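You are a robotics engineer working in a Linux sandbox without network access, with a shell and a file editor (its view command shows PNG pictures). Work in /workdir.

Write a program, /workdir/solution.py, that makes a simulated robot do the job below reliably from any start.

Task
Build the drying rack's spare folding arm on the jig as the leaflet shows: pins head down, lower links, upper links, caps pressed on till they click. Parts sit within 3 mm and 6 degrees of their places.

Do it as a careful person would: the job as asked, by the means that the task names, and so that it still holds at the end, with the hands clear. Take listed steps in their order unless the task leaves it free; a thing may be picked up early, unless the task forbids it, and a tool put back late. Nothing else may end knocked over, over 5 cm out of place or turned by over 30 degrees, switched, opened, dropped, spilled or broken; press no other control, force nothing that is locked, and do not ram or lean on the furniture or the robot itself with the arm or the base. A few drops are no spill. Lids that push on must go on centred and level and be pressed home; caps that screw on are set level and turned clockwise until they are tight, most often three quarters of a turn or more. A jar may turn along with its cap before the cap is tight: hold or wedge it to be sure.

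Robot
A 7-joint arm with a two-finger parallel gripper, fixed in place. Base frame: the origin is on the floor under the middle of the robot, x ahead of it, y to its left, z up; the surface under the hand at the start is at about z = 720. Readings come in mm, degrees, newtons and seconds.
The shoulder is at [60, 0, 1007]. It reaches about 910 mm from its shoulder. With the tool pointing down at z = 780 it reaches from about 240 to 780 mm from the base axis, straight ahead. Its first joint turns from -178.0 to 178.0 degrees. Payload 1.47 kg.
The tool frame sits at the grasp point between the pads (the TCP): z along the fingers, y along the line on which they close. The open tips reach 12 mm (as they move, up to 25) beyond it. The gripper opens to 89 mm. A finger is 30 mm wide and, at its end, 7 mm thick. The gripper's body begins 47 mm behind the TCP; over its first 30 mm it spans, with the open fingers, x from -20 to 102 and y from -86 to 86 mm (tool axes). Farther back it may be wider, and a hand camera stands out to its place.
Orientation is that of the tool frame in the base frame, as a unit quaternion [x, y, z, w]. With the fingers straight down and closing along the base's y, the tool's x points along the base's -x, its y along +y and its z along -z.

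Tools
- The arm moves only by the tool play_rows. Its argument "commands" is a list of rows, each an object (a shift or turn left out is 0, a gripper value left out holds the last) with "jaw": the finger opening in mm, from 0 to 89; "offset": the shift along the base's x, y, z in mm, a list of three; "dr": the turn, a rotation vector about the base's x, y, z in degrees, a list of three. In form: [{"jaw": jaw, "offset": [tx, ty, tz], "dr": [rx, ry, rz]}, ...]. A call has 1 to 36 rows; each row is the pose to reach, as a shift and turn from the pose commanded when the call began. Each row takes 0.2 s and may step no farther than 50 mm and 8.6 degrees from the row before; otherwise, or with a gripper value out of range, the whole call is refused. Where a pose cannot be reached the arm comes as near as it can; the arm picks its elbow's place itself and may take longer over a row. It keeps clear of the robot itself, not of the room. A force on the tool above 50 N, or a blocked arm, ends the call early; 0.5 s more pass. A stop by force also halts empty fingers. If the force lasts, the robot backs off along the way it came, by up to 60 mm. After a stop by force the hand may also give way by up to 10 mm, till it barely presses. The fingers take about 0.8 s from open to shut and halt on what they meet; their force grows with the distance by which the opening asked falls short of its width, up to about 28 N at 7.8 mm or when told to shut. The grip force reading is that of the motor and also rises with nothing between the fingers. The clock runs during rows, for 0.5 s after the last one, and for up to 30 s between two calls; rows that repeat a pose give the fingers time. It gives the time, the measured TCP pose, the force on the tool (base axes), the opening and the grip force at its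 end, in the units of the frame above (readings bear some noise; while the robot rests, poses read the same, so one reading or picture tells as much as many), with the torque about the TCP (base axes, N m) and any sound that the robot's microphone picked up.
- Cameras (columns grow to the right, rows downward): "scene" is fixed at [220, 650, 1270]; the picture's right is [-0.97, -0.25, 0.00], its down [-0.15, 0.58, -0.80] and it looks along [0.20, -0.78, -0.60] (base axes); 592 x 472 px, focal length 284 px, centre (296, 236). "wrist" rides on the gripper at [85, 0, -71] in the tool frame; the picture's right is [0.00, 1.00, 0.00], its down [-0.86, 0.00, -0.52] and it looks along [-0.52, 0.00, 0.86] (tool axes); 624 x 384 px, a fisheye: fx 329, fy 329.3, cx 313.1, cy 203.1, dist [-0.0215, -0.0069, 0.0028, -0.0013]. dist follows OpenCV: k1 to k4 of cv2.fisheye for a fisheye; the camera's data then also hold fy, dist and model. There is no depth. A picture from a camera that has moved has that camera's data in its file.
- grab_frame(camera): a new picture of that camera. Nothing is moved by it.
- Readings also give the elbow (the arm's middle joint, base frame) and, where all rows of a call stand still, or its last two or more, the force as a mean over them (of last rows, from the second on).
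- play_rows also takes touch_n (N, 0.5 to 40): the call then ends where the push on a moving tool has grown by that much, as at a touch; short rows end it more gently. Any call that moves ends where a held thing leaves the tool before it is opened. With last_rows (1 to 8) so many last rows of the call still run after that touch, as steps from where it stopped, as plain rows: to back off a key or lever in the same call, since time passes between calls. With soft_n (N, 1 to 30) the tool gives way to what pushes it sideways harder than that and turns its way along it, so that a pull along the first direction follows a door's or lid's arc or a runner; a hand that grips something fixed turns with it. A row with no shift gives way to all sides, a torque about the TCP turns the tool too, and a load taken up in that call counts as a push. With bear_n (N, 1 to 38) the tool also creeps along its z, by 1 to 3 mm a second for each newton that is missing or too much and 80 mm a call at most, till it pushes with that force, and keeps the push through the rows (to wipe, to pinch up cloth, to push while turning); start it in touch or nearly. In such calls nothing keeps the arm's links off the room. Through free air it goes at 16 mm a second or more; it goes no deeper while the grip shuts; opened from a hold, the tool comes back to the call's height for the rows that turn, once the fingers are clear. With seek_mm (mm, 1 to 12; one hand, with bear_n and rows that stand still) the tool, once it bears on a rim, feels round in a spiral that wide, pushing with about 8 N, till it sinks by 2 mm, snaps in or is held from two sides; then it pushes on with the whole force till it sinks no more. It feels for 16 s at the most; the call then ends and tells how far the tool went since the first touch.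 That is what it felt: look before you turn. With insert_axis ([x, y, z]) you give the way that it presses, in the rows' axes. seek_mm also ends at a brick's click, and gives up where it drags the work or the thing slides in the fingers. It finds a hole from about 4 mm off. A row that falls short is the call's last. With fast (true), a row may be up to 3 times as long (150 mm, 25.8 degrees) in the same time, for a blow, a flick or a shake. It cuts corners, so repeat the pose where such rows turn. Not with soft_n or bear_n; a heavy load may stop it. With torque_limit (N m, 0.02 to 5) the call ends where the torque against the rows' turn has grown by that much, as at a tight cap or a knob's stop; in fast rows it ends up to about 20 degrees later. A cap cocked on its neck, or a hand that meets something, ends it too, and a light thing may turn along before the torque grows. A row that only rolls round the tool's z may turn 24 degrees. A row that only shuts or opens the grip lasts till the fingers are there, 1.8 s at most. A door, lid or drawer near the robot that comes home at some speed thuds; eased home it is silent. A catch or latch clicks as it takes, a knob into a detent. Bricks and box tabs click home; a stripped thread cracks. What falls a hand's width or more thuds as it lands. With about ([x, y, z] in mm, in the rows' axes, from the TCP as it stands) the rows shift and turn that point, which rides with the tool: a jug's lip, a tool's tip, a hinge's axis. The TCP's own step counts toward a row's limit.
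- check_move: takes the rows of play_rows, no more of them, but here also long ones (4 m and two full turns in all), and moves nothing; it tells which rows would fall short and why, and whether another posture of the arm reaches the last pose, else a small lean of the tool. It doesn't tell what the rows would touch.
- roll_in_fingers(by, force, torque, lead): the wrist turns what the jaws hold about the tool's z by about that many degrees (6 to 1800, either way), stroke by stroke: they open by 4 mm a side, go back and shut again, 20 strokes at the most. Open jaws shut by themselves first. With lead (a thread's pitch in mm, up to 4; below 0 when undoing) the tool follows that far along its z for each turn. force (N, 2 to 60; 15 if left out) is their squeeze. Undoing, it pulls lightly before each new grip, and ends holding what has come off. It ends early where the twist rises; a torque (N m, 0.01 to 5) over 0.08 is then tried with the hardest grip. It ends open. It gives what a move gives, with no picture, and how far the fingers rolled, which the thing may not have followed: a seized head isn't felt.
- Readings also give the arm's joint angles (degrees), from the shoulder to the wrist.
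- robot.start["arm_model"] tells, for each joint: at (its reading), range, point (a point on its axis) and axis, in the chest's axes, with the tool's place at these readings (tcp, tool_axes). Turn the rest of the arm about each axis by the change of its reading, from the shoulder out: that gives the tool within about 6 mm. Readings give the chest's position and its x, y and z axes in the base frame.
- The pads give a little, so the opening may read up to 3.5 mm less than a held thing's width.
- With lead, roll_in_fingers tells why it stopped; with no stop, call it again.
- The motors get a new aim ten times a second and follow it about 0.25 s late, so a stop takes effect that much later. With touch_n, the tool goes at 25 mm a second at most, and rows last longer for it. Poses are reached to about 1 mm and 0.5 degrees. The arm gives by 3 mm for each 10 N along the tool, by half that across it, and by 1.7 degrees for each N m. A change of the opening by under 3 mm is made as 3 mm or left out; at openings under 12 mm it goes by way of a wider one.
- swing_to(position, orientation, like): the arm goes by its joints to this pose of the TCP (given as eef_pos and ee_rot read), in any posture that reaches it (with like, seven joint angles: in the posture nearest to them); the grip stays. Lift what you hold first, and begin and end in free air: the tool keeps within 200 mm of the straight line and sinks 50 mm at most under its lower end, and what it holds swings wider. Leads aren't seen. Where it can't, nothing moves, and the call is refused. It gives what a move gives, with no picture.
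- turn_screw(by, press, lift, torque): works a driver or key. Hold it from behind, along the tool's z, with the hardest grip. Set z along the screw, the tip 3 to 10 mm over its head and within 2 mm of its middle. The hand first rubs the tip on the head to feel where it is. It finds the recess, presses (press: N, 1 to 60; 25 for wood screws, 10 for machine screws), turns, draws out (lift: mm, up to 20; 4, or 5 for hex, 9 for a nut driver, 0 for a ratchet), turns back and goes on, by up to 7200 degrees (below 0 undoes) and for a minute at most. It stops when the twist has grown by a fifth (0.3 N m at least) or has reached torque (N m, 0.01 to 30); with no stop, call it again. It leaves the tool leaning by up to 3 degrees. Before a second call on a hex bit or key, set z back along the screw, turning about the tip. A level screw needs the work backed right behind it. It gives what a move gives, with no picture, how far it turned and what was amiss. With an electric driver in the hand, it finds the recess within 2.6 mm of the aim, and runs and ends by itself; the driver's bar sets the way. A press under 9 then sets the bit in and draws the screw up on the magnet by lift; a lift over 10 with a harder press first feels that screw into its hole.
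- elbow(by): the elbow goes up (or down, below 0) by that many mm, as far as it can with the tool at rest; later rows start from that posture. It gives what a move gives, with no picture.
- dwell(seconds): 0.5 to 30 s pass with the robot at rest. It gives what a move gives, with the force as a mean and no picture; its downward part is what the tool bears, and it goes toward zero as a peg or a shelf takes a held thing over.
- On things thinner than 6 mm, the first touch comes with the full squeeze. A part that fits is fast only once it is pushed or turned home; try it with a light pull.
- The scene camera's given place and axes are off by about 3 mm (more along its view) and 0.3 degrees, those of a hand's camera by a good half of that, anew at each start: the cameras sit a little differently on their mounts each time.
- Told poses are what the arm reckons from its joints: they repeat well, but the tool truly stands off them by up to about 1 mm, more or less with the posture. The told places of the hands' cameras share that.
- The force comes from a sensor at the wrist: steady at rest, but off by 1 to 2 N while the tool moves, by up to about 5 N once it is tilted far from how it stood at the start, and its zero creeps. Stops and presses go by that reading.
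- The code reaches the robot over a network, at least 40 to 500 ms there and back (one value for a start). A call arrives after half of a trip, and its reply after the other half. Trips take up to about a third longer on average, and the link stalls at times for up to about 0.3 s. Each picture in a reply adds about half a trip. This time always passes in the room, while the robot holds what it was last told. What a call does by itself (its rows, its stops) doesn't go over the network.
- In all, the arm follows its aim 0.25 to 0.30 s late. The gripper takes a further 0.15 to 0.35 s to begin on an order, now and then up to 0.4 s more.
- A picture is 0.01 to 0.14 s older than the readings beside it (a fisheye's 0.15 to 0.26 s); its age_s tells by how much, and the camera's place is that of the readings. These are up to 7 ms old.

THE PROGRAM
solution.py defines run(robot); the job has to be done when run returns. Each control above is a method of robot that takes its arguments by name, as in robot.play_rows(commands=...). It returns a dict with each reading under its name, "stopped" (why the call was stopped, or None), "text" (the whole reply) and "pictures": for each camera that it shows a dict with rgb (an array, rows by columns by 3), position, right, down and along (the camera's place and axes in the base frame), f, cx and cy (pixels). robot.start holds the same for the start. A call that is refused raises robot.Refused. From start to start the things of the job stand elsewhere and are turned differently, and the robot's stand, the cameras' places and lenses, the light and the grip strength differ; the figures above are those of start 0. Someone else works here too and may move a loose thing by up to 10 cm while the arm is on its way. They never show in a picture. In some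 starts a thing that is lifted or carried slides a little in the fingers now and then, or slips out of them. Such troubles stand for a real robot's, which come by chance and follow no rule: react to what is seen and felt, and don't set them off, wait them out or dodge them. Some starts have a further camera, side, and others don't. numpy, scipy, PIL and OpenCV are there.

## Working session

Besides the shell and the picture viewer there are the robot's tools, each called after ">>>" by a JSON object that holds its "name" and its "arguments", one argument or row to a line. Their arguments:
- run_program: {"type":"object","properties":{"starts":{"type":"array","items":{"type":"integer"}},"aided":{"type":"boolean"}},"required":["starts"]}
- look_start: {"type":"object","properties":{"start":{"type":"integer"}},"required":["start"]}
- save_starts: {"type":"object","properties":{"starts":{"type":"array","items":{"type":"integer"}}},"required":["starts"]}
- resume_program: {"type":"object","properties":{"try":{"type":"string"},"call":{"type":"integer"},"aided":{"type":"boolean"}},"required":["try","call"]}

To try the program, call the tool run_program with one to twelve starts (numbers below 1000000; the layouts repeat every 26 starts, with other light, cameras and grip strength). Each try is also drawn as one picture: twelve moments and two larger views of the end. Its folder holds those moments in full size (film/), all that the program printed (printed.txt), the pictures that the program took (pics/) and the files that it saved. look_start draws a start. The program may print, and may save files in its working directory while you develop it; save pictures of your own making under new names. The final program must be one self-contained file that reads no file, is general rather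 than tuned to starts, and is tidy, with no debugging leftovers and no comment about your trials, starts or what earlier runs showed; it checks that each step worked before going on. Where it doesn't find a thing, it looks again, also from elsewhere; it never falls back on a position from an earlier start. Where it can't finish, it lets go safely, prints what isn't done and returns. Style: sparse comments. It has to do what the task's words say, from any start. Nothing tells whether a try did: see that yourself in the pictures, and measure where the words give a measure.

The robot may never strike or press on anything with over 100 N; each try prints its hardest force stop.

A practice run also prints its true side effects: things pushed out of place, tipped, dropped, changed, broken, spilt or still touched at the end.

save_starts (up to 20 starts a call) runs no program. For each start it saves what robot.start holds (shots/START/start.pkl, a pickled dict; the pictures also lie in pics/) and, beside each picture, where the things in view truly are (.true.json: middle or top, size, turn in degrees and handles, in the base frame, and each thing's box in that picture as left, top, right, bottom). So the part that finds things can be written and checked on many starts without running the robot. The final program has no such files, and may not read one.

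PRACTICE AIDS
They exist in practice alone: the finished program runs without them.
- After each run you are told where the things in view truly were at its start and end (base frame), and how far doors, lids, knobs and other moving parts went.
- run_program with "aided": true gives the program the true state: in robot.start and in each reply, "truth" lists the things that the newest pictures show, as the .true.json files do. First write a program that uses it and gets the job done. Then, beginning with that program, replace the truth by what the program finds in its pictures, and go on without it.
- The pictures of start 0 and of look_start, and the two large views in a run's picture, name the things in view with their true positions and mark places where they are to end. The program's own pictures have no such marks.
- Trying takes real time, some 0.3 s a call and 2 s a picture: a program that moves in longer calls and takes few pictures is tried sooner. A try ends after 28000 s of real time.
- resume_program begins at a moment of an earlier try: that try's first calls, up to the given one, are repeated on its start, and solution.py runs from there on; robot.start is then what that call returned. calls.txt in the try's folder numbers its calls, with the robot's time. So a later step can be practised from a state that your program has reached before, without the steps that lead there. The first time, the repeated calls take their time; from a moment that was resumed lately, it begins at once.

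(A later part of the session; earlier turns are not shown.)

```bash
cd /workdir && ls && wc -l src/* && cat build.sh && cat src/a_head.py src/b_view.py
```

```text
__pycache__
build.sh
crop.py
e.py
ed.py
explib.py
lib2.py
mont.py
pics
runs
shots
solution.py
src
start0
v
  141 src/a_head.py
  264 src/b_view.py
  302 src/c_find.py
  135 src/d_arm.py
  136 src/e_plan.py
  360 src/f_job.py
   88 src/z_dev.py
 1426 total
#!/bin/bash
cd /workdir/src
cat a_head.py b_view.py c_find.py d_arm.py e_plan.py f_job.py > ../solution.py
[ "$1" = dev ] && cat z_dev.py >> ../solution.py
python3 -m py_compile ../solution.py && wc -l ../solution.py
"""Builds the drying rack's spare folding arm on its jig: pins, lower links, upper links, caps.

Lengths are in mm and angles in degrees, in the base frame unless named otherwise.
"""
from contextlib import suppress
from dataclasses import dataclass, field
from itertools import product

import cv2
import numpy as np
from scipy import ndimage
from scipy.optimize import least_squares
from scipy.spatial.transform import Rotation

TABLE, BOARD_TOP, JIG_TOP, RAIL_TOP, SOCKET_TOP = 720., 729., 738., 741., 752.
SOCKET_DEPTH, SOCKET_OUTER, SOCKET_INNER = 6., 14., 8.5
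SOCKETS = np.array([[55., 0, 0], [0, 60, 0], [0, -60, 0], [-55, 0, 0]])
JIG_HALF, BOARD_HALF = (80., 150.), (100., 115.)
RAILS, RAIL_HALF = np.array([[48., 53, 12], [48, -53, 12]]), (46., 4.5)
PITCH, LINK_HALF, LINK_THICK, LINK_HOLE = 81.4, 10., 5., 4.5
PIN, SUNK_PIN, CAP, LINK = 'pin', 'pin in its socket', 'cap', 'link'
# Coaxial cylinders (from, to, radius), measured from the middle along the axis that points up when assembled.
SHAPES = {PIN: [(-13., -7., 7.9), (-7., 13., 3.9)], SUNK_PIN: [(-7.2, -7., 7.9), (-7., 13., 3.9)],
          CAP: [(-7., 7., 9.4)]}
# Resting poses (tilt, height of the middle).
STANDING, LYING = {PIN: (0., 13.), CAP: (0., 7.)}, {PIN: (103., 5.8), CAP: (90., 9.4)}
GRIP_WIDTH = {PIN: 7.8, CAP: 18.8, LINK: 20.}
# How far above its seat a part may stop and still be surely on its way in.
ENGAGED = {PIN: 3.5, CAP: 4., LINK: 6.}
# The least scores for a blob and for a fitted outline to count as a part.
SPOT, FIT = {PIN: .2, CAP: .12}, {PIN: .12, CAP: .15, LINK: .45}

PAD_HALF, PAD_REACH = 15., 25.
# A finger's thickness, and how far behind its tip it has it.
FINGER = ((0, 0), (7, 0), (13.5, 8), (14, 21), (30, 36))
HOVER = 825.
# The arm's give in mm per newton, and the forces on a cap that is held and on one that is pressed from above.
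GIVE, HELD_FORCE, FULL_FORCE = .55, 21., 41.
UP = np.array([0., 0, 1])


class Trouble(Exception):
    """The job can't go on."""


class Blocked(Trouble):
    """The arm can't get to where it should."""


class Dropped(Exception):
    """The held part has left the fingers."""


def unit(v):
    v = np.asarray(v, float)
    return v / np.maximum(np.linalg.norm(v, axis=-1, keepdims=True), 1e-9)


def turn(vector):
    return Rotation.from_rotvec(np.radians(vector)).as_matrix()


def heading(yaw):
    a = np.radians(yaw)
    return np.stack([np.cos(a), np.sin(a), 0 * a], -1)


def yaw_of(v):
    return float(np.degrees(np.arctan2(v[1], v[0])))


def angle(a, b):
    return float(np.degrees(np.arccos(np.clip(unit(a) @ unit(b), -1, 1))))


def wrap(a):
    return (a + 180) % 360 - 180


def apart(a, b):
    return float(np.hypot(a[0] - b[0], a[1] - b[1]))


def at(p, z):
    return np.array([p[0], p[1], z], float)


def hand(yaw, tilt=0.):
    """Fingers down with the camera towards yaw; a positive tilt raises the camera's side."""
    return turn([0, 0, yaw]) @ turn([0, -tilt, 0]) @ np.diag([1., -1, -1])


def disc(radius):
    return cv2.getStructuringElement(cv2.MORPH_ELLIPSE, (2 * radius + 1,) * 2)


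def box_points(xs, ys, zs):
    return np.stack(np.meshgrid(xs, ys, zs), -1).reshape(-1, 3).astype(float)


@dataclass(eq=False)
class Part:
    """A pin, cap or link. A link's centre lies on its top face and its axis points to its square end."""
    kind: str
    centre: np.ndarray
    axis: np.ndarray
    score: float = 0.
    missed: list = field(default_factory=list)

    @property
    def tilt(self):
        return angle(self.axis, UP)

    def moved(self, rotation, shift):
        return Part(self.kind, rotation @ self.centre + shift, rotation @ self.axis, self.score, self.missed)

    def hull(self, up=UP):
        """Points on the part's edges."""
        if self.kind == LINK:
            local = box_points(np.linspace(-1, 1, 15) * (PITCH + LINK_HALF), [-LINK_HALF, LINK_HALF], [0, -LINK_THICK])
        else:
            local = np.concatenate([np.c_[np.full(16, end), radius * heading(np.arange(16) * 22.5)[:, :2]]
                                    for low, high, radius in SHAPES[self.kind] for end in np.linspace(low, high, 3)])
        side = unit(np.cross(up + [1e-3, 2e-3, 0], self.axis))
        return self.centre + local @ np.array([self.axis, side, np.cross(self.axis, side)])


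@dataclass
class Plate:
    """A level rectangle, its corners rounded outwards by radius."""
    centre: np.ndarray
    yaw: float = 0.
    half: tuple = (0., 0.)
    radius: float = 0.

    def place(self, local):
        return self.centre + np.asarray(local) @ turn([0, 0, self.yaw]).T

    def distance(self, points):
        local = (points - self.centre) @ turn([0, 0, self.yaw])
        return np.linalg.norm(np.maximum(abs(local[..., :2]) - self.half, 0), axis=-1) - self.radius
class View:
    """A wrist picture as log colours (yellow, red, light, white), read at points in the room."""

    def __init__(self, picture, tcp, rotation, opening, mount):
        self.picture, self.tcp, self.rotation, self.mount = picture, tcp, rotation, mount
        self.axes = np.array([picture['right'], picture['down'], picture['along']], float)
        rgb = cv2.GaussianBlur(picture['rgb'].astype(np.float32), (0, 0), .7)
        r, g, b = np.moveaxis(np.log(rgb + 6), 2, 0)
        self.colour = np.dstack([(r + g) / 2 - b, r - g, (r + g + b) / 3, np.minimum(np.minimum(r, g), b)])
        self.gleam = (rgb[..., :2].min(2) > 200) & (rgb[..., 1] > rgb[..., 2] + 6)
        self.clear = np.zeros(rgb.shape[:2], np.uint8)
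        self.mask_hand(opening)

    @property
    def eye(self):
        return self.picture['position'] + self.mount[:3] @ self.axes

    def mask_hand(self, opening):
        height, width = self.clear.shape
        rows, cols = np.ogrid[2:height - 2, 2:width - 2]
        self.clear[2:-2, 2:-2] = np.hypot(cols - width / 2, rows - height / 2) < .54 * width
        reach = PAD_REACH - max(0., opening - 20) ** 2.4 / 2050
        for side in (-1, 1):
            for thick, low, high in ((9, 2, -22), (16, -19, -45), (36, -32, -60)):
                ys = side * (opening / 2 + np.array([-2, thick]))
                self.hide(self.tcp + box_points([-17, 17], ys, [reach + low, reach + high]) @ self.rotation.T)

    def hide(self, corners):
        cv2.fillConvexPoly(self.clear, cv2.convexHull(self.project(corners).astype(np.int32)), 0)

    def project(self, points):
        pic = self.picture
        c = ((points - self.eye) @ (self.axes.T @ turn(self.mount[3:]))).astype(np.float32)
        radius = np.maximum(np.hypot(c[..., 0], c[..., 1]), 1e-6)
        t = np.minimum(np.arctan2(radius, c[..., 2]), 1.4)
        k, t2 = [float(d) for d in pic['dist']], t * t
        scale = t * (1 + t2 * (k[0] + t2 * (k[1] + t2 * (k[2] + t2 * k[3])))) / radius
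        return np.stack([pic['f'] * scale * c[..., 0] + pic['cx'] - .5,
                         pic['fy'] * scale * c[..., 1] + pic['cy'] - .5], -1)

    def read(self, points, image=None):
        """The image's values at rows of points, and whether each point can be seen."""
        pixels = self.project(points).astype(np.float32)
        values = cv2.remap(self.colour if image is None else image, pixels, None, cv2.INTER_LINEAR,
                           borderMode=cv2.BORDER_REPLICATE)
        return values, cv2.remap(self.clear, pixels, None, cv2.INTER_NEAREST) > 0

    def brass(self, wood):
        """How much each pixel is brass, its rim being judged against what lies behind it."""
        yellow = self.colour[..., 0] - wood[0]
        yellow[self.gleam & (cv2.dilate(yellow, disc(7)) > .25)] = .4
        behind = cv2.erode(np.minimum(yellow, 0), disc(2))
        core = cv2.dilate((yellow > .2).astype(np.float32), disc(2))
        share = np.clip((yellow - behind - .05) / (.3 - behind), 0, 1) * core
        return cv2.morphologyEx(share.astype(np.float32), cv2.MORPH_CLOSE, disc(2))


class Grid:
    """A level raster of the work area."""

    def __init__(self, low, high, step):
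        self.low, self.step = np.array(low[:2], float), step
        xs, ys = (np.arange(low[i], high[i], step) for i in (0, 1))
        self.xy = np.stack(np.meshgrid(xs, ys, indexing='ij'), -1)

    def points(self, z):
        return np.dstack([self.xy, np.full(self.xy.shape[:2], z)])

    def lookup(self, image, points):
        index = np.rint((points[..., :2] - self.low) / self.step).astype(int)
        return image[np.clip(index[..., 0], 0, image.shape[0] - 1), np.clip(index[..., 1], 0, image.shape[1] - 1)]

    def ring(self, inner, outer):
        n = int(outer / self.step) + 1
        r = np.hypot(*np.ogrid[-n:n + 1, -n:n + 1]) * self.step
        return ((r >= inner) & (r <= outer)).astype(np.uint8)

    def mean(self, image, inner, outer):
        kernel = self.ring(inner, outer).astype(np.float32)
        return cv2.filter2D(image, -1, kernel / kernel.sum())

    def box_mean(self, image, yaw, xs, ys):
        n = int(np.hypot(max(map(abs, xs)), max(map(abs, ys))) / self.step) + 1
        x, y, _ = np.moveaxis(np.dstack(np.mgrid[-n:n + 1, -n:n + 1, 0:1]) * self.step @ turn([0, 0, yaw]), 2, 0)
        kernel = ((x >= xs[0]) & (x <= xs[1]) & (y >= ys[0]) & (y <= ys[1])).astype(np.float32)
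        return cv2.filter2D(image, -1, kernel / kernel.sum())

    def peaks(self, score, least, spacing):
        tops = (score >= cv2.dilate(score, self.ring(0, spacing))) & (score > least)
        return sorted(zip(score[tops], self.xy[tops]), key=lambda peak: -peak[0])


def climb(score, start, spread, reach, rounds=10, count=120):
    """Maximises score(poses, reach) by a shrinking random search; reach is the edge probe's length."""
    rng = np.random.default_rng(0)
    best, spread = np.array(start, float), np.array(spread, float)
    for probe in np.geomspace(*reach, rounds):
        poses = best + rng.normal(size=(count, len(best))) * spread
        poses[0] = best
        elite = poses[np.argsort(-score(poses, probe))[:count // 10]]
        best, spread = elite.mean(0), .3 * spread + .7 * elite.std(0)
    return best, float(score(best[None], reach[1])[0])


def edges(view, points, normals, reach, image=None):
    """How well the picture shows an edge at these points with their outward normals, and which can be seen.
    Inside lies something pale, or whatever is high in the given image."""
    inner, seen_inner = view.read(points - reach * normals, image)
    outer, seen_outer = view.read(points + reach * normals, image)
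    step = inner - outer
    if image is None:
        size = np.sqrt(4 * step[..., 0] ** 2 + 6 * step[..., 1] ** 2 + step[..., 2] ** 2)
        step = size / (size + .2) * np.where(step[..., 3] > -.02, 1, .35)
    return step, seen_inner & seen_outer


def round_outline(kind, centres, axes, eye):
    """Outlines of pins or caps, as seen from eye."""
    centres, axes = centres[:, None], unit(axes)[:, None]
    sight = unit(eye - centres)
    facing = (sight * axes).sum(-1, keepdims=True)
    near = unit(sight - facing * axes + 1e-6)
    across, along = np.cross(axes, near), unit(axes - facing * sight + 1e-6)
    side_on = np.sqrt(np.maximum(1 - facing ** 2, 1e-6))
    phi = np.radians(np.linspace(-80, 80, 9))[:, None]
    arc = np.hypot(np.cos(phi), facing * np.sin(phi)) * np.pi / 9
    pieces = []
    for n, (low, high, radius) in enumerate(SHAPES[kind]):
        found = []
        for end, height in ((-1, low), (1, high))[n:]:
            rim = radius - 1.1 * n
            for half in (1, -1) if kind == CAP else (1,):
                radial = np.sin(phi) * across - half * np.where(end * facing > 0, 1, -1) * np.cos(phi) * near
                normal = unit(half * end * np.cos(phi) * along + abs(facing) * np.sin(phi) * across)
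                shown = 1 if half == 1 else np.clip(3 * end * facing, 0, .7)
                found.append((centres + height * axes + rim * radial, normal, rim * arc * shown))
        heights = np.linspace(low + 1, high - 1 - 2 * n, int((high - low) / 2.5))[:, None]
        for side in (-1, 1):
            line = centres + heights * axes + side * radius * across
            found.append((line, np.broadcast_to(side * across, line.shape), 2.5 * side_on + 0 * heights))
        points, normals, weights = (np.concatenate(item, 1) for item in zip(*found))
        for low, high, radius in SHAPES[kind][:n] + SHAPES[kind][n + 1:]:
            offset = points + .5 * normals - centres
            a, b = (offset * along).sum(-1, keepdims=True), (offset * across).sum(-1, keepdims=True)
            beyond = (a - np.clip(a, low * side_on, high * side_on)) / np.maximum(abs(facing), .05)
            weights = weights * (np.hypot(beyond, b) > radius)
        pieces.append((points, normals, weights[..., 0]))
    return [np.concatenate(item, 1) for item in zip(*pieces)]


def circle(centre, radius, count, pale=1, span=(0, 360)):
    """Flat outlines are rows of point, normal (away from the pale side) and height of the wall below."""
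    normals = heading(np.linspace(*span, count, endpoint=False) + (span[1] - span[0]) / count / 2)
    return np.c_[np.asarray(centre) + radius * normals, pale * normals, np.zeros(count)]


def segment(a, b, normal, count, wall=0.):
    return np.c_[np.linspace(a, b, count), np.tile([*normal, wall], (count, 1))]


def slab(half, z, wall):
    x, y = half
    return np.vstack([segment([s * x, 5 - y, z], [s * x, y - 5, z], [-s, 0, 0], 16, wall) for s in (-1, 1)]
                     + [segment([5 - x, s * y, z], [x - 5, s * y, z], [0, -s, 0], 16, wall) for s in (-1, 1)])


def socket_outline(centre):
    return np.vstack([circle(centre, SOCKET_OUTER, 20), circle(centre, SOCKET_INNER, 12, -1)])


JIG_OUTLINE = np.vstack([socket_outline(s) for s in SOCKETS] + [slab(JIG_HALF, JIG_TOP - SOCKET_TOP, JIG_TOP - TABLE)])
BOARD_OUTLINE = slab(BOARD_HALF, 0, BOARD_TOP - TABLE)
LINK_EDGES = np.vstack(
    [segment([-PITCH, s * LINK_HALF, 0], [PITCH, s * LINK_HALF, 0], [0, s, 0], 20) for s in (-1, 1)]
    + [circle([s * PITCH, 0, 0], LINK_HALF, 3, span=(70 - 90 * s, 110 - 90 * s)) for s in (-1, 1)])
LINK_OUTLINE = np.vstack([LINK_EDGES] + [circle([x, 0, 0], LINK_HOLE, 12, -1) for x in (-PITCH, 0, PITCH)])


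def flat_score(views, outline):
    """Scores a flat outline at poses (x, y, z, yaw) or (x, y, z, yaw, rise of its x axis)."""
    def score(poses, reach):
        rise = poses[:, 4] if poses.shape[1] > 4 else 0 * poses[:, 3]
        frames = Rotation.from_euler('yz', np.c_[-rise, poses[:, 3]], degrees=True).as_matrix().transpose(0, 2, 1)
        points, normals = poses[:, None, :3] + outline[:, :3] @ frames, outline[:, 3:6] @ frames
        found = []
        for view in views:
            walls = outline[:, 6:] * (((view.eye - points) * normals).sum(-1, keepdims=True) < 0)
            found.append(edges(view, points - walls * UP, normals, reach))
        step, seen = np.concatenate(found, 2)
        return (step * seen).sum(1) / np.maximum(seen.sum(1), .3 * seen.shape[1])
    return score


def round_score(views, kind, wood):
    images = [None if kind == CAP else view.brass(wood) for view in views]

    def score(poses, reach):
        total = 0
        for view, image in zip(views, images):
            points, normals, lengths = round_outline(kind, poses[:, :3], poses[:, 3:], view.eye)
            far = max(1., np.linalg.norm(poses[0, :3] - view.eye) / 220)
            step, seen = edges(view, points, normals, reach * far, image)
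            total = total + ((step - .2) * seen * lengths).sum(1)
        return total / len(views) / (70 if kind == CAP else 60)
    return score


def fit_round(views, kind, near, wood, levels):
    """The pose of the pin or cap near a point; it stands or lies unless it is seen from close by to lean."""
    score, rng = round_score(views, kind, wood), np.random.default_rng(0)
    close = min(np.linalg.norm(view.eye - at(near, levels[-1])) for view in views) < 270
    fits = []
    for (tilt, height), count, tries, trust in ((STANDING[kind], 500, 1, 1), (LYING[kind], 2000, 3, 1),
                                                ((50, 13), 1500, 2, .88))[:2 + close]:
        def posed(x):
            return np.c_[x[:, :3], heading(x[:, 3]) * np.sin(np.radians(tilt)) + UP * np.cos(np.radians(tilt))]
        x = np.c_[near[:2] + rng.normal(size=(count, 2)) * 5, rng.choice(levels, count) + height,
                  rng.uniform(0, 360, count)]
        x = x[np.argsort(-score(posed(x), 2.5))]
        for _ in range(tries):
            best, value = climb(lambda y, reach: score(posed(y), reach), x[0], [2, 2, 2, 12], (2.2, .7), 10, 80)
            fits.append((value * trust, posed(best[None])[0]))
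            if tilt and close:
                pose, value = climb(score, fits[-1][1], [1.] * 3 + [.13] * 3, (1.4, .7))
                fits.append((value * .88, pose))
            x = x[abs(wrap(x[:, 3] - x[0, 3])) > 35]
    value, pose = max(fits, key=lambda fit: fit[0])
    part = Part(kind, pose[:3], unit(pose[3:]), value)
    if kind == CAP and hole_evidence(views, part, 1) > hole_evidence(views, part, -1):
        part.axis = -part.axis
    return part


def hole_evidence(views, cap, end):
    """Above zero if one end of a cap shows a dark middle, below if it shows a plain face."""
    axis = end * cap.axis
    high = unit(UP - axis[2] * axis) if abs(axis[2]) < .9 else unit(np.cross(axis, [1, 0, 0]))
    phi = np.radians(np.linspace(-70, 70, 9))[:, None]
    radial = np.cos(phi) * high + np.sin(phi) * np.cross(axis, high)
    evidence = 0.
    for view in views:
        colour, seen = view.read(cap.centre + 7 * axis + np.array([1., 2.2, 6, 7.2])[:, None, None] * radial)
        darkness = np.median(colour[2:, :, 2]) - np.median(colour[:2, :, 2])
        evidence += (darkness - .22) * max(unit(view.eye - cap.centre) @ axis - .2, 0) * seen.all()
    return evidence


def spot(view, kind, grid, wood, z=TABLE + 15):
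    """A map of how much each place of the grid looks like a pin or a cap."""
    points = grid.points(z)
    colour, seen = view.read(points)
    seen = cv2.erode(seen.astype(np.uint8), grid.ring(0, 9)) * (np.linalg.norm(points - view.eye, axis=2) < 480)
    colour = colour - wood
    if kind == PIN:
        return grid.mean(np.clip(colour[..., 0] - .05, 0, .6), 0, 5) * seen
    colour[..., 3] = cv2.morphologyEx(np.ascontiguousarray(colour[..., 3]), cv2.MORPH_OPEN, grid.ring(0, 2.2))
    face = grid.mean(colour, 4, 7)
    smooth = grid.mean(np.ascontiguousarray(colour[..., 3]), 0, 2.5)
    shifts = np.rint(heading(np.arange(0., 360, 30))[:, :2] * 16 / grid.step).astype(int)
    around = np.sort([np.roll(smooth, shift, (0, 1)) for shift in shifts], 0)[-3]
    tint = np.hypot(face[..., 0] + .2, 1.5 * (face[..., 1] + .1))
    return (face[..., 3] - around - 2 * np.maximum(tint - .12, 0)) * seen
```

```bash
cd /workdir && cat src/c_find.py
```

```text
def wood_colour(views):
    grid = Grid((300, -500), (700, 500), 4.)
    colours = np.concatenate([colour[seen] for colour, seen in (view.read(grid.points(TABLE)) for view in views)])
    return np.median(colours[colours[:, 0] > np.median(colours[:, 0])], 0).astype(np.float32)


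def find_jig(views):
    """The jig, by its four pale rings, with its centre at the height of their tops."""
    grid, best = Grid((330, -330), (790, 330), 2.), (.25, None, None)
    for view in views:
        colour, seen = view.read(grid.points(SOCKET_TOP))
        light = np.ascontiguousarray(colour[..., 3])
        rings = np.minimum(grid.mean(light, 9, 13) - grid.mean(light, 19, 24), .7) * seen
        rings = cv2.dilate(rings, grid.ring(0, 3))
        for yaw in range(-45, 46, 3):
            shifts = np.rint(Plate(np.zeros(3), yaw).place(SOCKETS)[:, :2] / grid.step).astype(int)
            each = [np.roll(rings, -shift, (0, 1)) for shift in shifts]
            score = (np.min(each, 0) + np.mean(each, 0)) / 2
            if score.max() > best[0]:
                best = score.max(), grid.xy[np.unravel_index(score.argmax(), score.shape)], yaw
    if best[1] is None:
        return None
    pose, value = climb(flat_score(views, JIG_OUTLINE), [*best[1], SOCKET_TOP, best[2]], [3, 3, 0, 3], (3, 1.2), 12)
    return Plate(pose[:3], pose[3]) if value > .3 else None


def calibrate(views, jig):
    """Corrects the camera's mount, which all views share, from where they show the sockets; returns the jig."""
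    sights, mount = [], views[0].mount
    for view in views:
        for local, socket in zip(SOCKETS, jig.place(SOCKETS)):
            reach = np.linalg.norm(socket - view.eye) / 250
            if reach < 1.5 and view.read(circle(socket, 19, 12)[None, :, :3])[1].all():
                pose, value = climb(flat_score([view], socket_outline(np.zeros(3))), [*socket, 0], [1.5, 1.5, 0, 0],
                                    (2.5, reach), 9, 60)
                if value > .3:
                    sights.append((view, local, view.project(pose[:3])))

    def misses(x):
        mount[:] = x[4:]
        plate = Plate(x[:3], x[3])
        pixels = [view.project(plate.place(local)) - pixel for view, local, pixel in sights]
        return np.r_[np.ravel(pixels) / .3, (x[2] - SOCKET_TOP) / .5, x[4:7] / 2, x[7:] / .25]

    def slopes(x):
        return np.transpose([(misses(x + step) - misses(x - step)) / .1 for step in .05 * np.eye(len(x))])
    x = least_squares(misses, np.r_[jig.centre, jig.yaw, mount], slopes, loss='soft_l1').x
    mount[:] = x[4:]
    return Plate(at(x, SOCKET_TOP), x[3])


def best_turns(grid, scores, yaws, least, spacing):
    """Peaks of a stack of maps, one for each yaw, as (score, xy, yaw)."""
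    index = np.argmax(scores, 0)
    return [(value, xy, yaws[grid.lookup(index, xy)]) for value, xy in grid.peaks(np.max(scores, 0), least, spacing)]


def find_boards(views, wood):
    grid, yaws = Grid((200, -750), (950, 750), 5.), np.arange(-45, 45, 5)
    colours, seen = zip(*(view.read(grid.points(BOARD_TOP)) for view in views))
    painted = np.clip((wood[1] - np.array(colours)[..., 1] - .08) / .1, 0, 1)
    painted = ((painted * seen).sum(0) / np.maximum(np.sum(seen, 0), 1)).astype(np.float32)
    x, y = BOARD_HALF
    scores = [2.5 * grid.box_mean(painted, yaw, (-x, x), (-y, y))
              - 2 * grid.box_mean(painted, yaw, (-x - 20, x + 20), (-y - 20, y + 20)) for yaw in yaws]
    boards = []
    for _, xy, yaw in best_turns(grid, scores, yaws, .3, 120)[:4]:
        pose, value = climb(flat_score(views, BOARD_OUTLINE), [*xy, BOARD_TOP, yaw], [6, 6, 0, 3], (7, 1.5), 14)
        if value > .42 and all(apart(pose, board.centre) > 100 for board in boards):
            boards.append(Plate(pose[:3], pose[3], BOARD_HALF))
    return boards


def fit_link(views, near, yaw, spread=(6, 6, 5, 3, 2), reach=(4, .9)):
    pose, value = climb(flat_score(views, LINK_OUTLINE), [*near, yaw, 0], spread, reach, 16, 160)
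    axis = turn([0, 0, pose[3]]) @ turn([0, -pose[4], 0])[:, 0]
    return Part(LINK, pose[:3], axis, value)


def squareness(views, link):
    """Above zero if the end that the link's axis points to is the square one."""
    side = np.cross(UP, link.axis)
    total = 0.
    for end in (1, -1):
        for view in views:
            probes = np.array([[[7.6, 7.6], [3.5, 7], [13, 13]], [[7.6, -7.6], [3.5, -7], [13, -13]]])
            colour, seen = view.read(link.centre + end * (PITCH + probes[..., :1]) * link.axis + probes[..., 1:] * side)
            corner, face, beyond = np.moveaxis(colour, 1, 0)
            share = ((corner - beyond) * (face - beyond)).sum(1) / (((face - beyond) ** 2).sum(1) + .05)
            total += end * ((np.clip(share, 0, 1) - .5) * seen.all(1)).sum()
    return total / len(views)


def spot_links(view, wood):
    """Places and yaws of pale bars, as (score, xy, yaw)."""
    grid, yaws = Grid(view.eye[:2] - 400, view.eye[:2] + 400, 3.), np.arange(0, 180, 5)
    colour, seen = view.read(grid.points(RAIL_TOP))
    colour = colour - wood
    pale = colour[..., 3] - 2 * np.maximum(np.hypot(colour[..., 0] + .27, 1.5 * (colour[..., 1] + .13)) - .12, 0)
    pale = np.clip(pale, -.8, .4) * seen
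    length = (-PITCH - 6, PITCH + 6)
    scores = [grid.box_mean(pale, yaw, length, (-6, 6))
              - np.maximum(*(grid.box_mean(pale, yaw, length, ys) for ys in ((-22, -14), (14, 22)))) for yaw in yaws]
    return best_turns(grid, scores, yaws, .4, 30)


def tall_things(views, wood, grid, plates):
    """A safe guess of the heights of what is neither bare table nor a plate, nor small."""
    points = grid.points(TABLE)
    known = np.zeros(points.shape[:2], np.uint8)
    for view in views:
        colour, seen = view.read(points)
        yellow, red, light, _ = np.moveaxis(grid.mean(colour, 0, 4) - wood, 2, 0)
        known |= seen & (abs(yellow - .03) < .15) & (abs(red) < .085) & (light > -.6)
    known = cv2.morphologyEx(known, cv2.MORPH_OPEN, grid.ring(0, 8))
    for plate in plates:
        known |= plate.distance(points) < 12
    unknown = cv2.morphologyEx(1 - known, cv2.MORPH_OPEN, grid.ring(0, 22))
    unknown = cv2.morphologyEx(unknown, cv2.MORPH_CLOSE, grid.ring(0, 30))
    depth = ndimage.distance_transform_edt(unknown) * grid.step
    return (TABLE + np.minimum(unknown * 20 + 3 * depth, 280)).astype(np.float32)


def refit(plate, views, outline):
    """Follows small shifts of a plate."""
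    score, known = flat_score(views, outline), np.r_[plate.centre, plate.yaw]
    pose, value = climb(lambda poses, reach: score(poses, reach) - .003 * np.linalg.norm(poses - known, axis=1),
                        known, [2, 2, 0, .7], (2.5, .8), 10, 80)
    if value > .25:
        plate.centre, plate.yaw = pose[:3], pose[3]


def nearest_views(views, point, count):
    def remoteness(view):
        return np.linalg.norm(view.eye - point) + 1000 * (~view.read(circle(point, 15, 8)[None, :, :3])[1]).mean()
    return sorted(views, key=remoteness)[:count]


class Scene:
    """What is known of the table: fixtures, loose parts and those that are built in."""

    def __init__(self, wood, jig):
        self.wood, self.jig, self.grid = wood, jig, Grid((140, -800), (1000, 800), 4.)
        self.boards, self.loose, self.built, self.marks, self.tall = [], [], [], [], None

    @property
    def plates(self):
        return [Plate(at(self.jig.centre, JIG_TOP), self.jig.yaw, JIG_HALF)] + self.boards

    def placed(self, seat):
        return seat.moved(turn([0, 0, self.jig.yaw]), self.jig.centre)

    def outline(self):
        """The edges of the jig and of the links on it."""
        rows, edge = JIG_OUTLINE, LINK_EDGES
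        for link in (seat for seat in self.built if seat.kind == LINK):
            frame = turn([0, 0, yaw_of(link.axis)]).T
            free = Plate(link.centre, yaw_of(link.axis), (PITCH, 0)).distance(rows[:, :3]) > LINK_HALF + 2
            rows = np.vstack([rows[free], np.c_[link.centre + edge[:, :3] @ frame, edge[:, 3:6] @ frame, edge[:, 6]]])
        return rows

    def sight_jig(self, views):
        """Where the views show the jig, which may have been moved; None if they don't."""
        score, known = flat_score(views, self.outline()), np.r_[self.jig.centre, self.jig.yaw]
        for spread, reach, count in ((2, 2.5, 100), (25, 10, 600), (50, 14, 1200), (75, 16, 2500)):
            pose, value = climb(score, known, [spread, spread, 0, spread / 6], (reach, 1.2), 16, count)
            if value > .45:
                return Plate(pose[:3], pose[3])
        return None

    def has_moved(self, jig):
        return apart(jig.centre, self.jig.centre) > 2.4 or abs(jig.yaw - self.jig.yaw) > 1.3

    def sits(self, views, seat):
        """Whether the views show a part on its seat."""
        target = self.placed(seat)
        if seat.kind == LINK:
            part = fit_link(views, target.centre, yaw_of(target.axis), (3, 3, 3, 1, 2), (2.5, .8))
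        else:
            score = round_score(views, SUNK_PIN if seat.kind == PIN else CAP, self.wood)
            pose, value = climb(score, [*target.centre, *UP], [2, 2, 3, .1, .1, 0], (2., .7))
            part = Part(seat.kind, pose[:3], unit(pose[3:]), value)
        return (part.score > FIT[seat.kind] and apart(part.centre, target.centre) < 3.5
                and abs(part.centre[2] - target.centre[2]) < 3.5
                and angle(part.axis, target.axis) < (4 if seat.kind == LINK else 10))

    def fixtures(self):
        rails = [Plate(centre, board.yaw, RAIL_HALF) for board in self.boards for centre in board.place(RAILS)]
        return self.plates + rails + [Plate(centre, radius=SOCKET_OUTER) for centre in self.jig.place(SOCKETS)]

    def blocks(self, skip):
        blocks = self.fixtures()
        for part in self.loose + [self.placed(seat) for seat in self.built]:
            if part not in skip:
                hull, yaw = part.hull(), yaw_of(part.axis)
                reach = abs((hull - part.centre) @ turn([0, 0, yaw]))[:, :2].max(0)
                radius = reach.min() * (.9 if abs(part.axis[2]) > .9 else .3)
                blocks.append(Plate(at(part.centre, hull[:, 2].max()), yaw, reach - radius, radius))
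        return blocks

    def clearance(self, points, skip=()):
        """The least room that each set of points has, beside or above things; the table itself doesn't count."""
        tall = self.grid.lookup(self.tall, points)
        room = np.where(tall > TABLE, points[..., 2] - tall, 99.)
        middle = points.reshape(-1, 3).mean(0)
        extent, lowest = np.linalg.norm((points - middle)[..., :2], axis=-1).max(), points[..., 2].min()
        for block in self.blocks(skip):
            if block.centre[2] > lowest - 10 and block.distance(middle) < extent + 25:
                room = np.minimum(room, np.maximum(block.distance(points), 2.5 * (points[..., 2] - block.centre[2])))
        return room.min(-1)

    def levels(self, point, within):
        """Heights of the surfaces that a thing near this point may rest on."""
        under = {block.centre[2] for block in self.blocks(self.loose) if block.distance(point) < within}
        rim = circle(point, within, 12)[:, :3]
        covered = any(plate.distance(rim).max() <= 0 for plate in self.plates)
        return sorted(under if covered else under | {TABLE})

    def is_tall(self, point):
        return self.grid.lookup(self.tall, np.asarray(point)) > TABLE + 40

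    def measure(self, views, guess):
        """Fits a part near a guess and lets it rest on the surface that it nearly touches."""
        if guess.kind == LINK:
            return self.measure_link(views, guess.centre, yaw_of(guess.axis))
        part = fit_round(views, guess.kind, guess.centre, self.wood, self.levels(guess.centre, 15))
        bottom = part.hull()[:, 2].min()
        sink = min((bottom - level for level in self.levels(part.centre, 5)), key=abs)
        if abs(sink) < 4.5:
            sight = np.mean([(view.eye - part.centre) / (view.eye - part.centre)[2] for view in views], 0)
            part.centre = part.centre - sink * sight
        return part

    def measure_link(self, views, near, yaw):
        link = fit_link(views, near, yaw)
        if link.score < .55:
            shifted = [fit_link(views, link.centre + s * PITCH * link.axis, yaw) for s in (-1, 1)]
            link = max([link] + shifted, key=lambda fit: fit.score)
        top = min((level + LINK_THICK for level in (TABLE, BOARD_TOP, JIG_TOP, RAIL_TOP)),
                  key=lambda level: abs(level - link.centre[2]))
        if abs(top - link.centre[2]) < 4 and abs(link.axis[2]) < .04:
            link = fit_link(views, at(link.centre, top), yaw_of(link.axis), (1.5, 1.5, 0, .7, 0), (1.5, .9))
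        if squareness(views, link) < 0:
            link.axis = -link.axis
        return link

    def is_known(self, find, skip=None):
        """Whether a find is just a socket, a mark or some part that is already accounted for."""
        others = [part for part in self.loose + [self.placed(seat) for seat in self.built] if part is not skip]
        if find.kind == LINK:
            return any(part.kind == LINK and apart(find.centre, part.centre) < 25 and abs(find.axis @ part.axis) > .9
                       for part in others)
        places = [part.centre for part in others if part.kind in (PIN, find.kind)] + self.marks
        if find.kind == CAP:
            places += list(self.jig.place(SOCKETS))
            if any(part.kind == LINK and Plate(part.centre, yaw_of(part.axis), (PITCH, 0)).distance(at(find.centre, 0))
                   < LINK_HALF + 2 for part in others):
                return True
        return any(apart(find.centre, place) < 14 for place in places)

    def update(self, views):
        """Finds the boards, the tall things and the loose parts anew."""
        self.boards = find_boards(views, self.wood)
        self.tall, self.loose = tall_things(views, self.wood, self.grid, self.plates), []
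        grid = Grid((180, -720), (900, 720), 1.5)
        for kind in (LINK, PIN, CAP):
            if kind == LINK:
                finds = [Part(kind, at(xy, RAIL_TOP), heading(yaw), value)
                         for view in views for value, xy, yaw in spot_links(view, self.wood)]
            else:
                finds = [Part(kind, at(xy, BOARD_TOP), UP, value)
                         for view in views for value, xy in grid.peaks(spot(view, kind, grid, self.wood), SPOT[kind], 12)]
            tried, others = [], list(self.loose)
            for find in sorted(finds, key=lambda find: -find.score):
                fresh = len(tried) < 12 and all(apart(find.centre, place) > 14 for place in tried)
                if fresh and not self.is_tall(find.centre) and not self.is_known(find):
                    tried.append(find.centre)
                    part = self.measure(nearest_views(views, find.centre, 3), find)
                    if part.score > FIT[kind] and not self.is_known(part):
                        self.loose.append(part)
            wanted = len(SOCKETS) - sum(seat.kind == kind for seat in self.built)
            self.loose = others + sorted(self.loose[len(others):], key=lambda part: -part.score)[:wanted]

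    def follow(self, view, part, radius):
        """Where a view shows a loose part, which may have been moved by up to radius; None if it doesn't."""
        if part.kind == LINK:
            finds = [Part(LINK, at(xy, RAIL_TOP), heading(yaw)) for _, xy, yaw in spot_links(view, self.wood)]
        else:
            grid = Grid(part.centre - radius - 20, part.centre + radius + 20, 1.5)
            finds = [Part(part.kind, at(xy, part.centre[2]), UP) for _, xy in
                     grid.peaks(spot(view, part.kind, grid, self.wood, part.centre[2] + 4), SPOT[part.kind], 12)]
        for find in sorted(finds, key=lambda find: apart(find.centre, part.centre))[:6]:
            distance = apart(find.centre, part.centre)
            if distance < 14 and part.kind != LINK:
                return part
            if distance < radius and not self.is_tall(find.centre) and not self.is_known(find, part):
                find = self.measure([view], find)
                if find.score > FIT[part.kind] and not self.is_known(find, part):
                    return find
        return None
```

```bash
cd /workdir && cat src/d_arm.py src/e_plan.py
```

```text
def finger_points(opening):
    """The outside of the fingers in the tool frame."""
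    xs = np.linspace(-PAD_HALF, PAD_HALF, 9)
    return np.concatenate([box_points(xs[::1 if back < 10 else 2], [side * (opening / 2 + out)], [PAD_REACH - back])
                           for side, (out, back) in product((-1, 1), FINGER)])


# The gripper's body, the camera and the wrist in the tool frame.
BODY = np.concatenate([box_points([-20, 20, 60, 102], [-86, -43, 0, 43, 86], [-47]),
                       box_points([112], [-30, 0, 30], [-61, -110])]
                      + [54 * heading(np.arange(0., 360, 30)) - back * UP for back in (78, 150, 230)])


class Arm:
    def __init__(self, robot):
        self.robot, start = robot, robot.start
        model, origin, chest = start['arm_model'], start['chest position'], np.array(start['chest axes'], float)
        self.zero, self.limits = np.array(model['at']), np.array(model['range']).T
        self.pivots, self.axes = origin + np.array(model['point']) @ chest, unit(model['axis']) @ chest
        self.tool = origin + np.array(model['tcp']) @ chest, (np.array(model['tool_axes']) @ chest).T
        self.jaw, self.held_width, self.clicks = 89., None, 0
        self.note(start)
        self.tare = self.force

    def note(self, reply, aim=None):
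        """Takes in a reply; returns whether the call ran to its end."""
        self.position = np.array(reply['eef_pos'], float)
        self.rotation = Rotation.from_quat(reply['ee_rot']).as_matrix()
        self.joints, self.width = np.array(reply['joint angles'], float), reply['grip_width']
        self.aim = aim if aim and not reply['stopped'] else (self.position, self.rotation)
        self.force, heard = np.array(reply['ft_force'], float), str(reply.get('heard'))
        self.clicks += heard.count('snap') + heard.count('click') - heard.count('pop')
        if self.held_width and self.width < self.held_width / 3:
            self.held_width = None
            raise Dropped
        return not reply['stopped']

    @property
    def yaw(self):
        return yaw_of(self.rotation[:, 1]) + 90

    def forward(self, joints):
        """The tool's position and rotation, and the joints' pivots and axes."""
        rotation, shift, pivots, axes = np.eye(3), np.zeros(3), [], []
        for pivot, axis, step in zip(self.pivots, self.axes, turn(self.axes * (joints - self.zero)[:, None])):
            pivots.append(rotation @ pivot + shift)
            axes.append(rotation @ axis)
            rotation, shift = rotation @ step, shift + rotation @ (pivot - step @ pivot)
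        return rotation @ self.tool[0] + shift, rotation @ self.tool[1], np.array(pivots), np.array(axes)

    def posture(self, position, rotation):
        """Joint angles for a pose, with the elbow up and room to all limits; None if there are none."""
        bearing = yaw_of(position - self.pivots[0])
        sideways = rotation[:, 2] @ heading(bearing + 90)
        twist = 40 * np.sign(sideways) * (abs(sideways) > .5)
        joints, free = np.array([bearing - 1.5 * twist, 10, twist, 120, 0, 60, 0]), [0, 1, 3, 4, 5, 6]
        joints[6] = wrap(bearing - yaw_of(rotation[:, 1]) - 90)
        for _ in range(50):
            reached, turned, pivots, axes = self.forward(joints)
            error = np.r_[(position - reached) / 300, Rotation.from_matrix(rotation @ turned.T).as_rotvec()]
            if abs(error).max() < 3e-4:
                joints[6] = wrap(joints[6])
                inside = (joints > self.limits[0] + 8).all() and (joints < self.limits[1] - 8).all()
                return joints if inside and joints[3] > 32 else None
            slopes = np.vstack([np.cross(axes, reached - pivots).T / 300, axes.T])[:, free]
            step = np.linalg.solve(slopes.T @ slopes + 1e-3 * np.eye(6), slopes.T @ error)
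            joints[free] += np.degrees(step * min(1, .3 / abs(step).max()))
        return None

    def swing(self, position, rotation, posture, splits=3):
        try:
            reply = self.robot.swing_to(position=position.tolist(), like=posture.tolist(),
                                        orientation=Rotation.from_matrix(rotation).as_quat().tolist())
        except self.robot.Refused as refusal:
            if not splits:
                raise Blocked('the arm finds no way') from refusal
            half = (self.joints + posture) / 2
            self.swing(*self.forward(half)[:2], half, splits - 1)
            self.swing(position, rotation, posture, splits - 1)
            return
        if not self.note(reply, (position, rotation)):
            self.rise(self.position[2] + 40)
            raise Blocked('the arm met something on its way')

    def move(self, position, rotation=None, step=25., rest=1, **guard):
        """Goes straight to a pose; returns False if something stopped it."""
        rotation = self.aim[1] if rotation is None else rotation
        shift, spin = position - self.aim[0], Rotation.from_matrix(rotation @ self.aim[1].T).as_rotvec(degrees=True)
        count = int(min(max(np.linalg.norm(shift) / step, np.linalg.norm(spin) / 6), 33)) + 1
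        rows = [{'jaw': self.jaw, 'offset': (shift * k / count).tolist(), 'dr': (spin * k / count).tolist()}
                for k in range(1, count + 1)]
        reply = self.robot.play_rows(commands=rows + rows[-1:] * rest, **guard)
        if not self.note(reply, (position, rotation)) and guard and apart(shift, (0, 0)) < 1:
            self.aim = at(position, self.position[2]), rotation
        return not reply['stopped']

    def lower(self, height, slow_from, force=4.):
        """Goes straight down to a height or to a touch, gently for the last part; returns how far it fell short."""
        place, self.tare = self.aim[0], self.force
        if self.aim[0][2] < slow_from + 1 or self.move(at(place, slow_from), step=5., rest=0, touch_n=6.):
            self.move(at(place, height), step=1.2, touch_n=force)
        return self.position[2] - height

    def rise(self, height):
        self.move(at(self.aim[0], self.aim[0][2] + 20), step=7., rest=0)
        self.aim = at(self.aim[0], self.position[2]), self.aim[1]
        if self.aim[0][2] < height:
            self.move(at(self.aim[0], height))

    def grip(self, jaw, rows=3):
        self.jaw, self.held_width = float(jaw), self.held_width if jaw == 0 else None
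        self.note(self.robot.play_rows(commands=[{'jaw': self.jaw}] * rows), self.aim)

    def seek(self):
        """Feels round for the seat that the held part has just missed."""
        self.note(self.robot.play_rows(commands=[{'jaw': self.jaw}] * 3, bear_n=8., seek_mm=5.))
        self.aim = self.position - GIVE * (self.force[2] - self.tare[2]) * UP, self.rotation

    def push(self, force):
        """Presses down step by step until a click or that force, making up for the arm's give to the side."""
        place, rotation, clicks = self.position, self.rotation, self.clicks
        for _ in range(16):
            load = self.force - self.tare
            if self.clicks > clicks or load[2] > force:
                break
            correction = place - self.position + .15 * load
            self.move(self.aim[0] + at(correction, -3), rotation @ self.rotation.T @ self.aim[1], step=2.)
        self.move(self.position - .5 * UP, self.rotation, step=5.)

    def look(self, mount, jaw=None):
        self.grip(self.jaw if jaw is None else jaw, 2)
        picture = self.robot.grab_frame(camera='wrist')['pictures']['wrist']
        return View(picture, self.position, self.rotation, self.width, mount)


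@dataclass
class Pinch:
    """A family of grips on a spot of a part. Shifts are the spot's place along the pads; the first are the best."""
    cost: float
    spot: np.ndarray
    tips: float
    yaws: np.ndarray
    shifts: tuple
    openings: tuple
    ready: bool = False
    endwise: bool = False
    tilt: float = 0.


@dataclass
class Grasp:
    cost: float
    pinch: Pinch
    yaw: float
    position: np.ndarray
    rotation: np.ndarray
    opening: float
    ready: bool


def pinches(part, floor, pinned_end):
    """Ways to take a part: ready to be built in, fit to be turned over, or just good enough to move it.
    Tilted pads reach into a gap with their corners."""
    centre, axis, bottom = part.centre, part.axis, part.hull()[:, 2].min()
    along, anyhow, low = yaw_of(axis), np.arange(0., 360, 10), floor + 1.2
    loosely = along + np.add.outer([0, 180], [0, -10, 10]).ravel()
    widely = along + np.add.outer([0, 180], [0, -10, 10, -22, 22, -34, 34, -45, 45]).ravel()
    corner = dict(shifts=(-12, -8, -16), tilt=45.)
    if part.kind == LINK:
        for (cost, offset), back in product(((0, 30), (3, 27), (3, 33), (15, -30), (30, 68), (35, -68)), (0, 1)):
            spot = centre + pinned_end * offset * axis
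            yaw = yaw_of(pinned_end * np.sign(offset) * axis) + 180 * back
            yield Pinch(cost + 8 * back, spot, max(spot[2] - LINK_THICK - 1, low - .4), np.array([yaw]), (0,), (36, 28),
                        abs(offset) < 40)
    elif part.kind == PIN and part.tilt < 25:
        for cost, height in ((0, 10), (6, 15), (12, 19.5)):
            yield Pinch(cost, centre, bottom + height, anyhow, (0, -5, 5, -9, 9), (26, 18), part.tilt < 8)
    elif part.kind == CAP and abs(axis[2]) > .8:
        if axis[2] < 0:
            yield Pinch(0, centre, bottom + 2.5, anyhow, (-10,), (34, 28))
        for cost, height in ((0, 3), (8, 6.5), (25, 10.3)):
            yield Pinch(cost + 30 * (axis[2] < 0), centre, bottom + height, anyhow, (0, -5, 5, -9, 9), (34, 28),
                        height < 7 and part.tilt < 8)
        yield Pinch(50, centre, bottom + 1.5, anyhow, openings=(34, 28), **corner)
    elif part.kind == PIN:
        head, shank = centre - 10 * axis, centre + 3 * axis
        yield Pinch(0, shank, max(shank[2] - 6, low), along + np.array([0, -6, 6]), (-6.5,), (28, 22))
        for cost, depth in ((25, 7.3), (32, 3.5)):
            yield Pinch(cost, head, max(head[2] - depth, low), loosely, (0, -6, 6, -11, 11), (28, 23))
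            yield Pinch(cost + 2, shank, max(shank[2] - depth, low), loosely, (0, -6, 6, -12, 12), (26, 22))
        yield Pinch(38, head, max(head[2] - 8, low), widely, openings=(36, 28, 23), **corner)
        yield Pinch(40, shank, max(shank[2] - 8, low), widely, openings=(36, 28, 22), **corner)
        yield Pinch(46, centre, max(centre[2] - 8, low), widely + 90, openings=(42, 35), endwise=True, **corner)
    else:
        yield Pinch(0, centre, max(centre[2] - 7.5, low), along + np.array([0, -6, 6]), (-11,), (34, 28))
        for cost, depth in ((25, 7.5), (32, 3)):
            yield Pinch(cost, centre, max(centre[2] - depth, low), loosely, (0, -6, 6, -11, 11), (34, 28))
        for cost, height in ((28, -5), (36, 1), (48, 4)):
            yield Pinch(cost, centre, centre[2] + height, loosely + 90, (0, -6, 6), (28, 22), endwise=True)
        for cost, depth in ((38, 8), (44, 4.5)):
            tips = max(centre[2] - depth, low)
            yield Pinch(cost, centre, tips, widely, openings=(36, 28), **corner)
            yield Pinch(cost, centre, tips, widely + 90, openings=(34, 24), endwise=True, **corner)


def reach_lean(arm, point):
    """The least outward lean with which the hand gets to a point."""
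    bearing = yaw_of(point - arm.pivots[0])
    for lean in range(0, 25, 2):
        if all(arm.posture(at(point, z) + 4 * heading(bearing), hand(bearing, lean)) is not None
               for z in (point[2] + PAD_REACH, HOVER)):
            return turn(-lean * heading(bearing + 90))
    return np.eye(3)


def plan_grasp(scene, arm, part, pinned_end, handy_yaw):
    """The best grip for which the hand has room, or None."""
    floor = max([level for level in scene.levels(part.centre, 1) if level < part.centre[2]], default=TABLE)
    lean, hull, options = reach_lean(arm, part.centre), part.hull(), []
    upright = np.allclose(lean, np.eye(3))
    for pinch in pinches(part, floor, pinned_end):
        rotations = np.array([hand(yaw, pinch.tilt) if pinch.tilt else lean @ hand(yaw) for yaw in pinch.yaws])
        askew = abs(wrap(2 * (pinch.yaws - pinch.yaws[0]))) / 2 * (len(pinch.yaws) < 36)
        for shift, opening in product(pinch.shifts, pinch.openings):
            fingers = finger_points(opening) @ rotations.transpose(0, 2, 1)
            positions = at(pinch.spot, pinch.tips + 3) - rotations @ [shift, 0, PAD_REACH - 3]
            positions[:, 2] = pinch.tips - fingers[..., 2].min(1)
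            points = positions[:, None] + np.concatenate([fingers, BODY @ rotations.transpose(0, 2, 1)], 1)
            x, y, z = np.moveaxis((hull - positions[:, None]) @ rotations, 2, 0)
            spare = opening / 2 - (abs(y) * (abs(x) < PAD_HALF + 1.5) * (z < PAD_REACH + 1)).max(1)
            rooms = np.minimum(scene.clearance(points, [part]), 2 * spare)
            costs = (pinch.cost + .5 * abs(shift - pinch.shifts[0]) + .4 * (pinch.openings[0] - opening) + .5 * askew
                     + np.maximum(0, 7 - rooms) ** 2 + .02 * abs(wrap(pinch.yaws - handy_yaw)))
            for n in np.flatnonzero(rooms > 1):
                repeats = sum(abs(wrap(2 * (pinch.yaws[n] - old.yaw))) < 50 and abs(pinch.tips - old.pinch.tips) < 2.5
                              and apart(positions[n], old.position) < 8 for old in part.missed if old)
                options.append(Grasp(costs[n] + 30 * repeats, pinch, pinch.yaws[n], positions[n], rotations[n], opening,
                                     pinch.ready and (upright or part.kind == LINK)))
    for grasp in sorted(options, key=lambda grasp: grasp.cost)[:200]:
        if all(arm.posture(at(grasp.position, z), grasp.rotation) is not None for z in (grasp.position[2], HOVER)):
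            return grasp
    return None


def in_hand(arm, part, pinch):
    """The part in the tool frame, once the pads have centred and aligned it."""
    held = part.moved(arm.rotation.T, -arm.rotation.T @ arm.position)
    spot, offset = arm.rotation.T @ (pinch.spot - arm.position), (part.centre - pinch.spot) @ part.axis
    held.axis = unit(held.axis * ([0, 1, 0] if pinch.endwise else [1, 0, 1]))
    held.centre = spot * [1, 0, 1] + offset * held.axis
    return held


def righting_tilt(held):
    """The hand's tilt for setting a part down so that it falls upright, or else on its side."""
    if abs(held.axis[1]) > .5:
        return 0.
    upright = np.degrees(np.arctan2(held.axis[0], -held.axis[2]))
    if held.kind == LINK:
        return float(np.clip(wrap(2 * upright - 180) / 2, -25, 25))
    tilts = np.arange(-30., 81)
    downs = np.array([-hand(0, tilt)[2] for tilt in tilts]).T
    lowest = (held.hull() @ downs).max(0)
    tilts = tilts[((BODY @ downs).max(0) < lowest - 1.5) & ((finger_points(0) @ downs).max(0) < lowest + 2)]
    for goal in upright + LYING[held.kind][0] * np.array([0, -1, 1]):
        misses = abs(wrap(tilts - goal))
        if (misses < 36).any():
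            return float(tilts[misses.argmin()])
    return 0.
```

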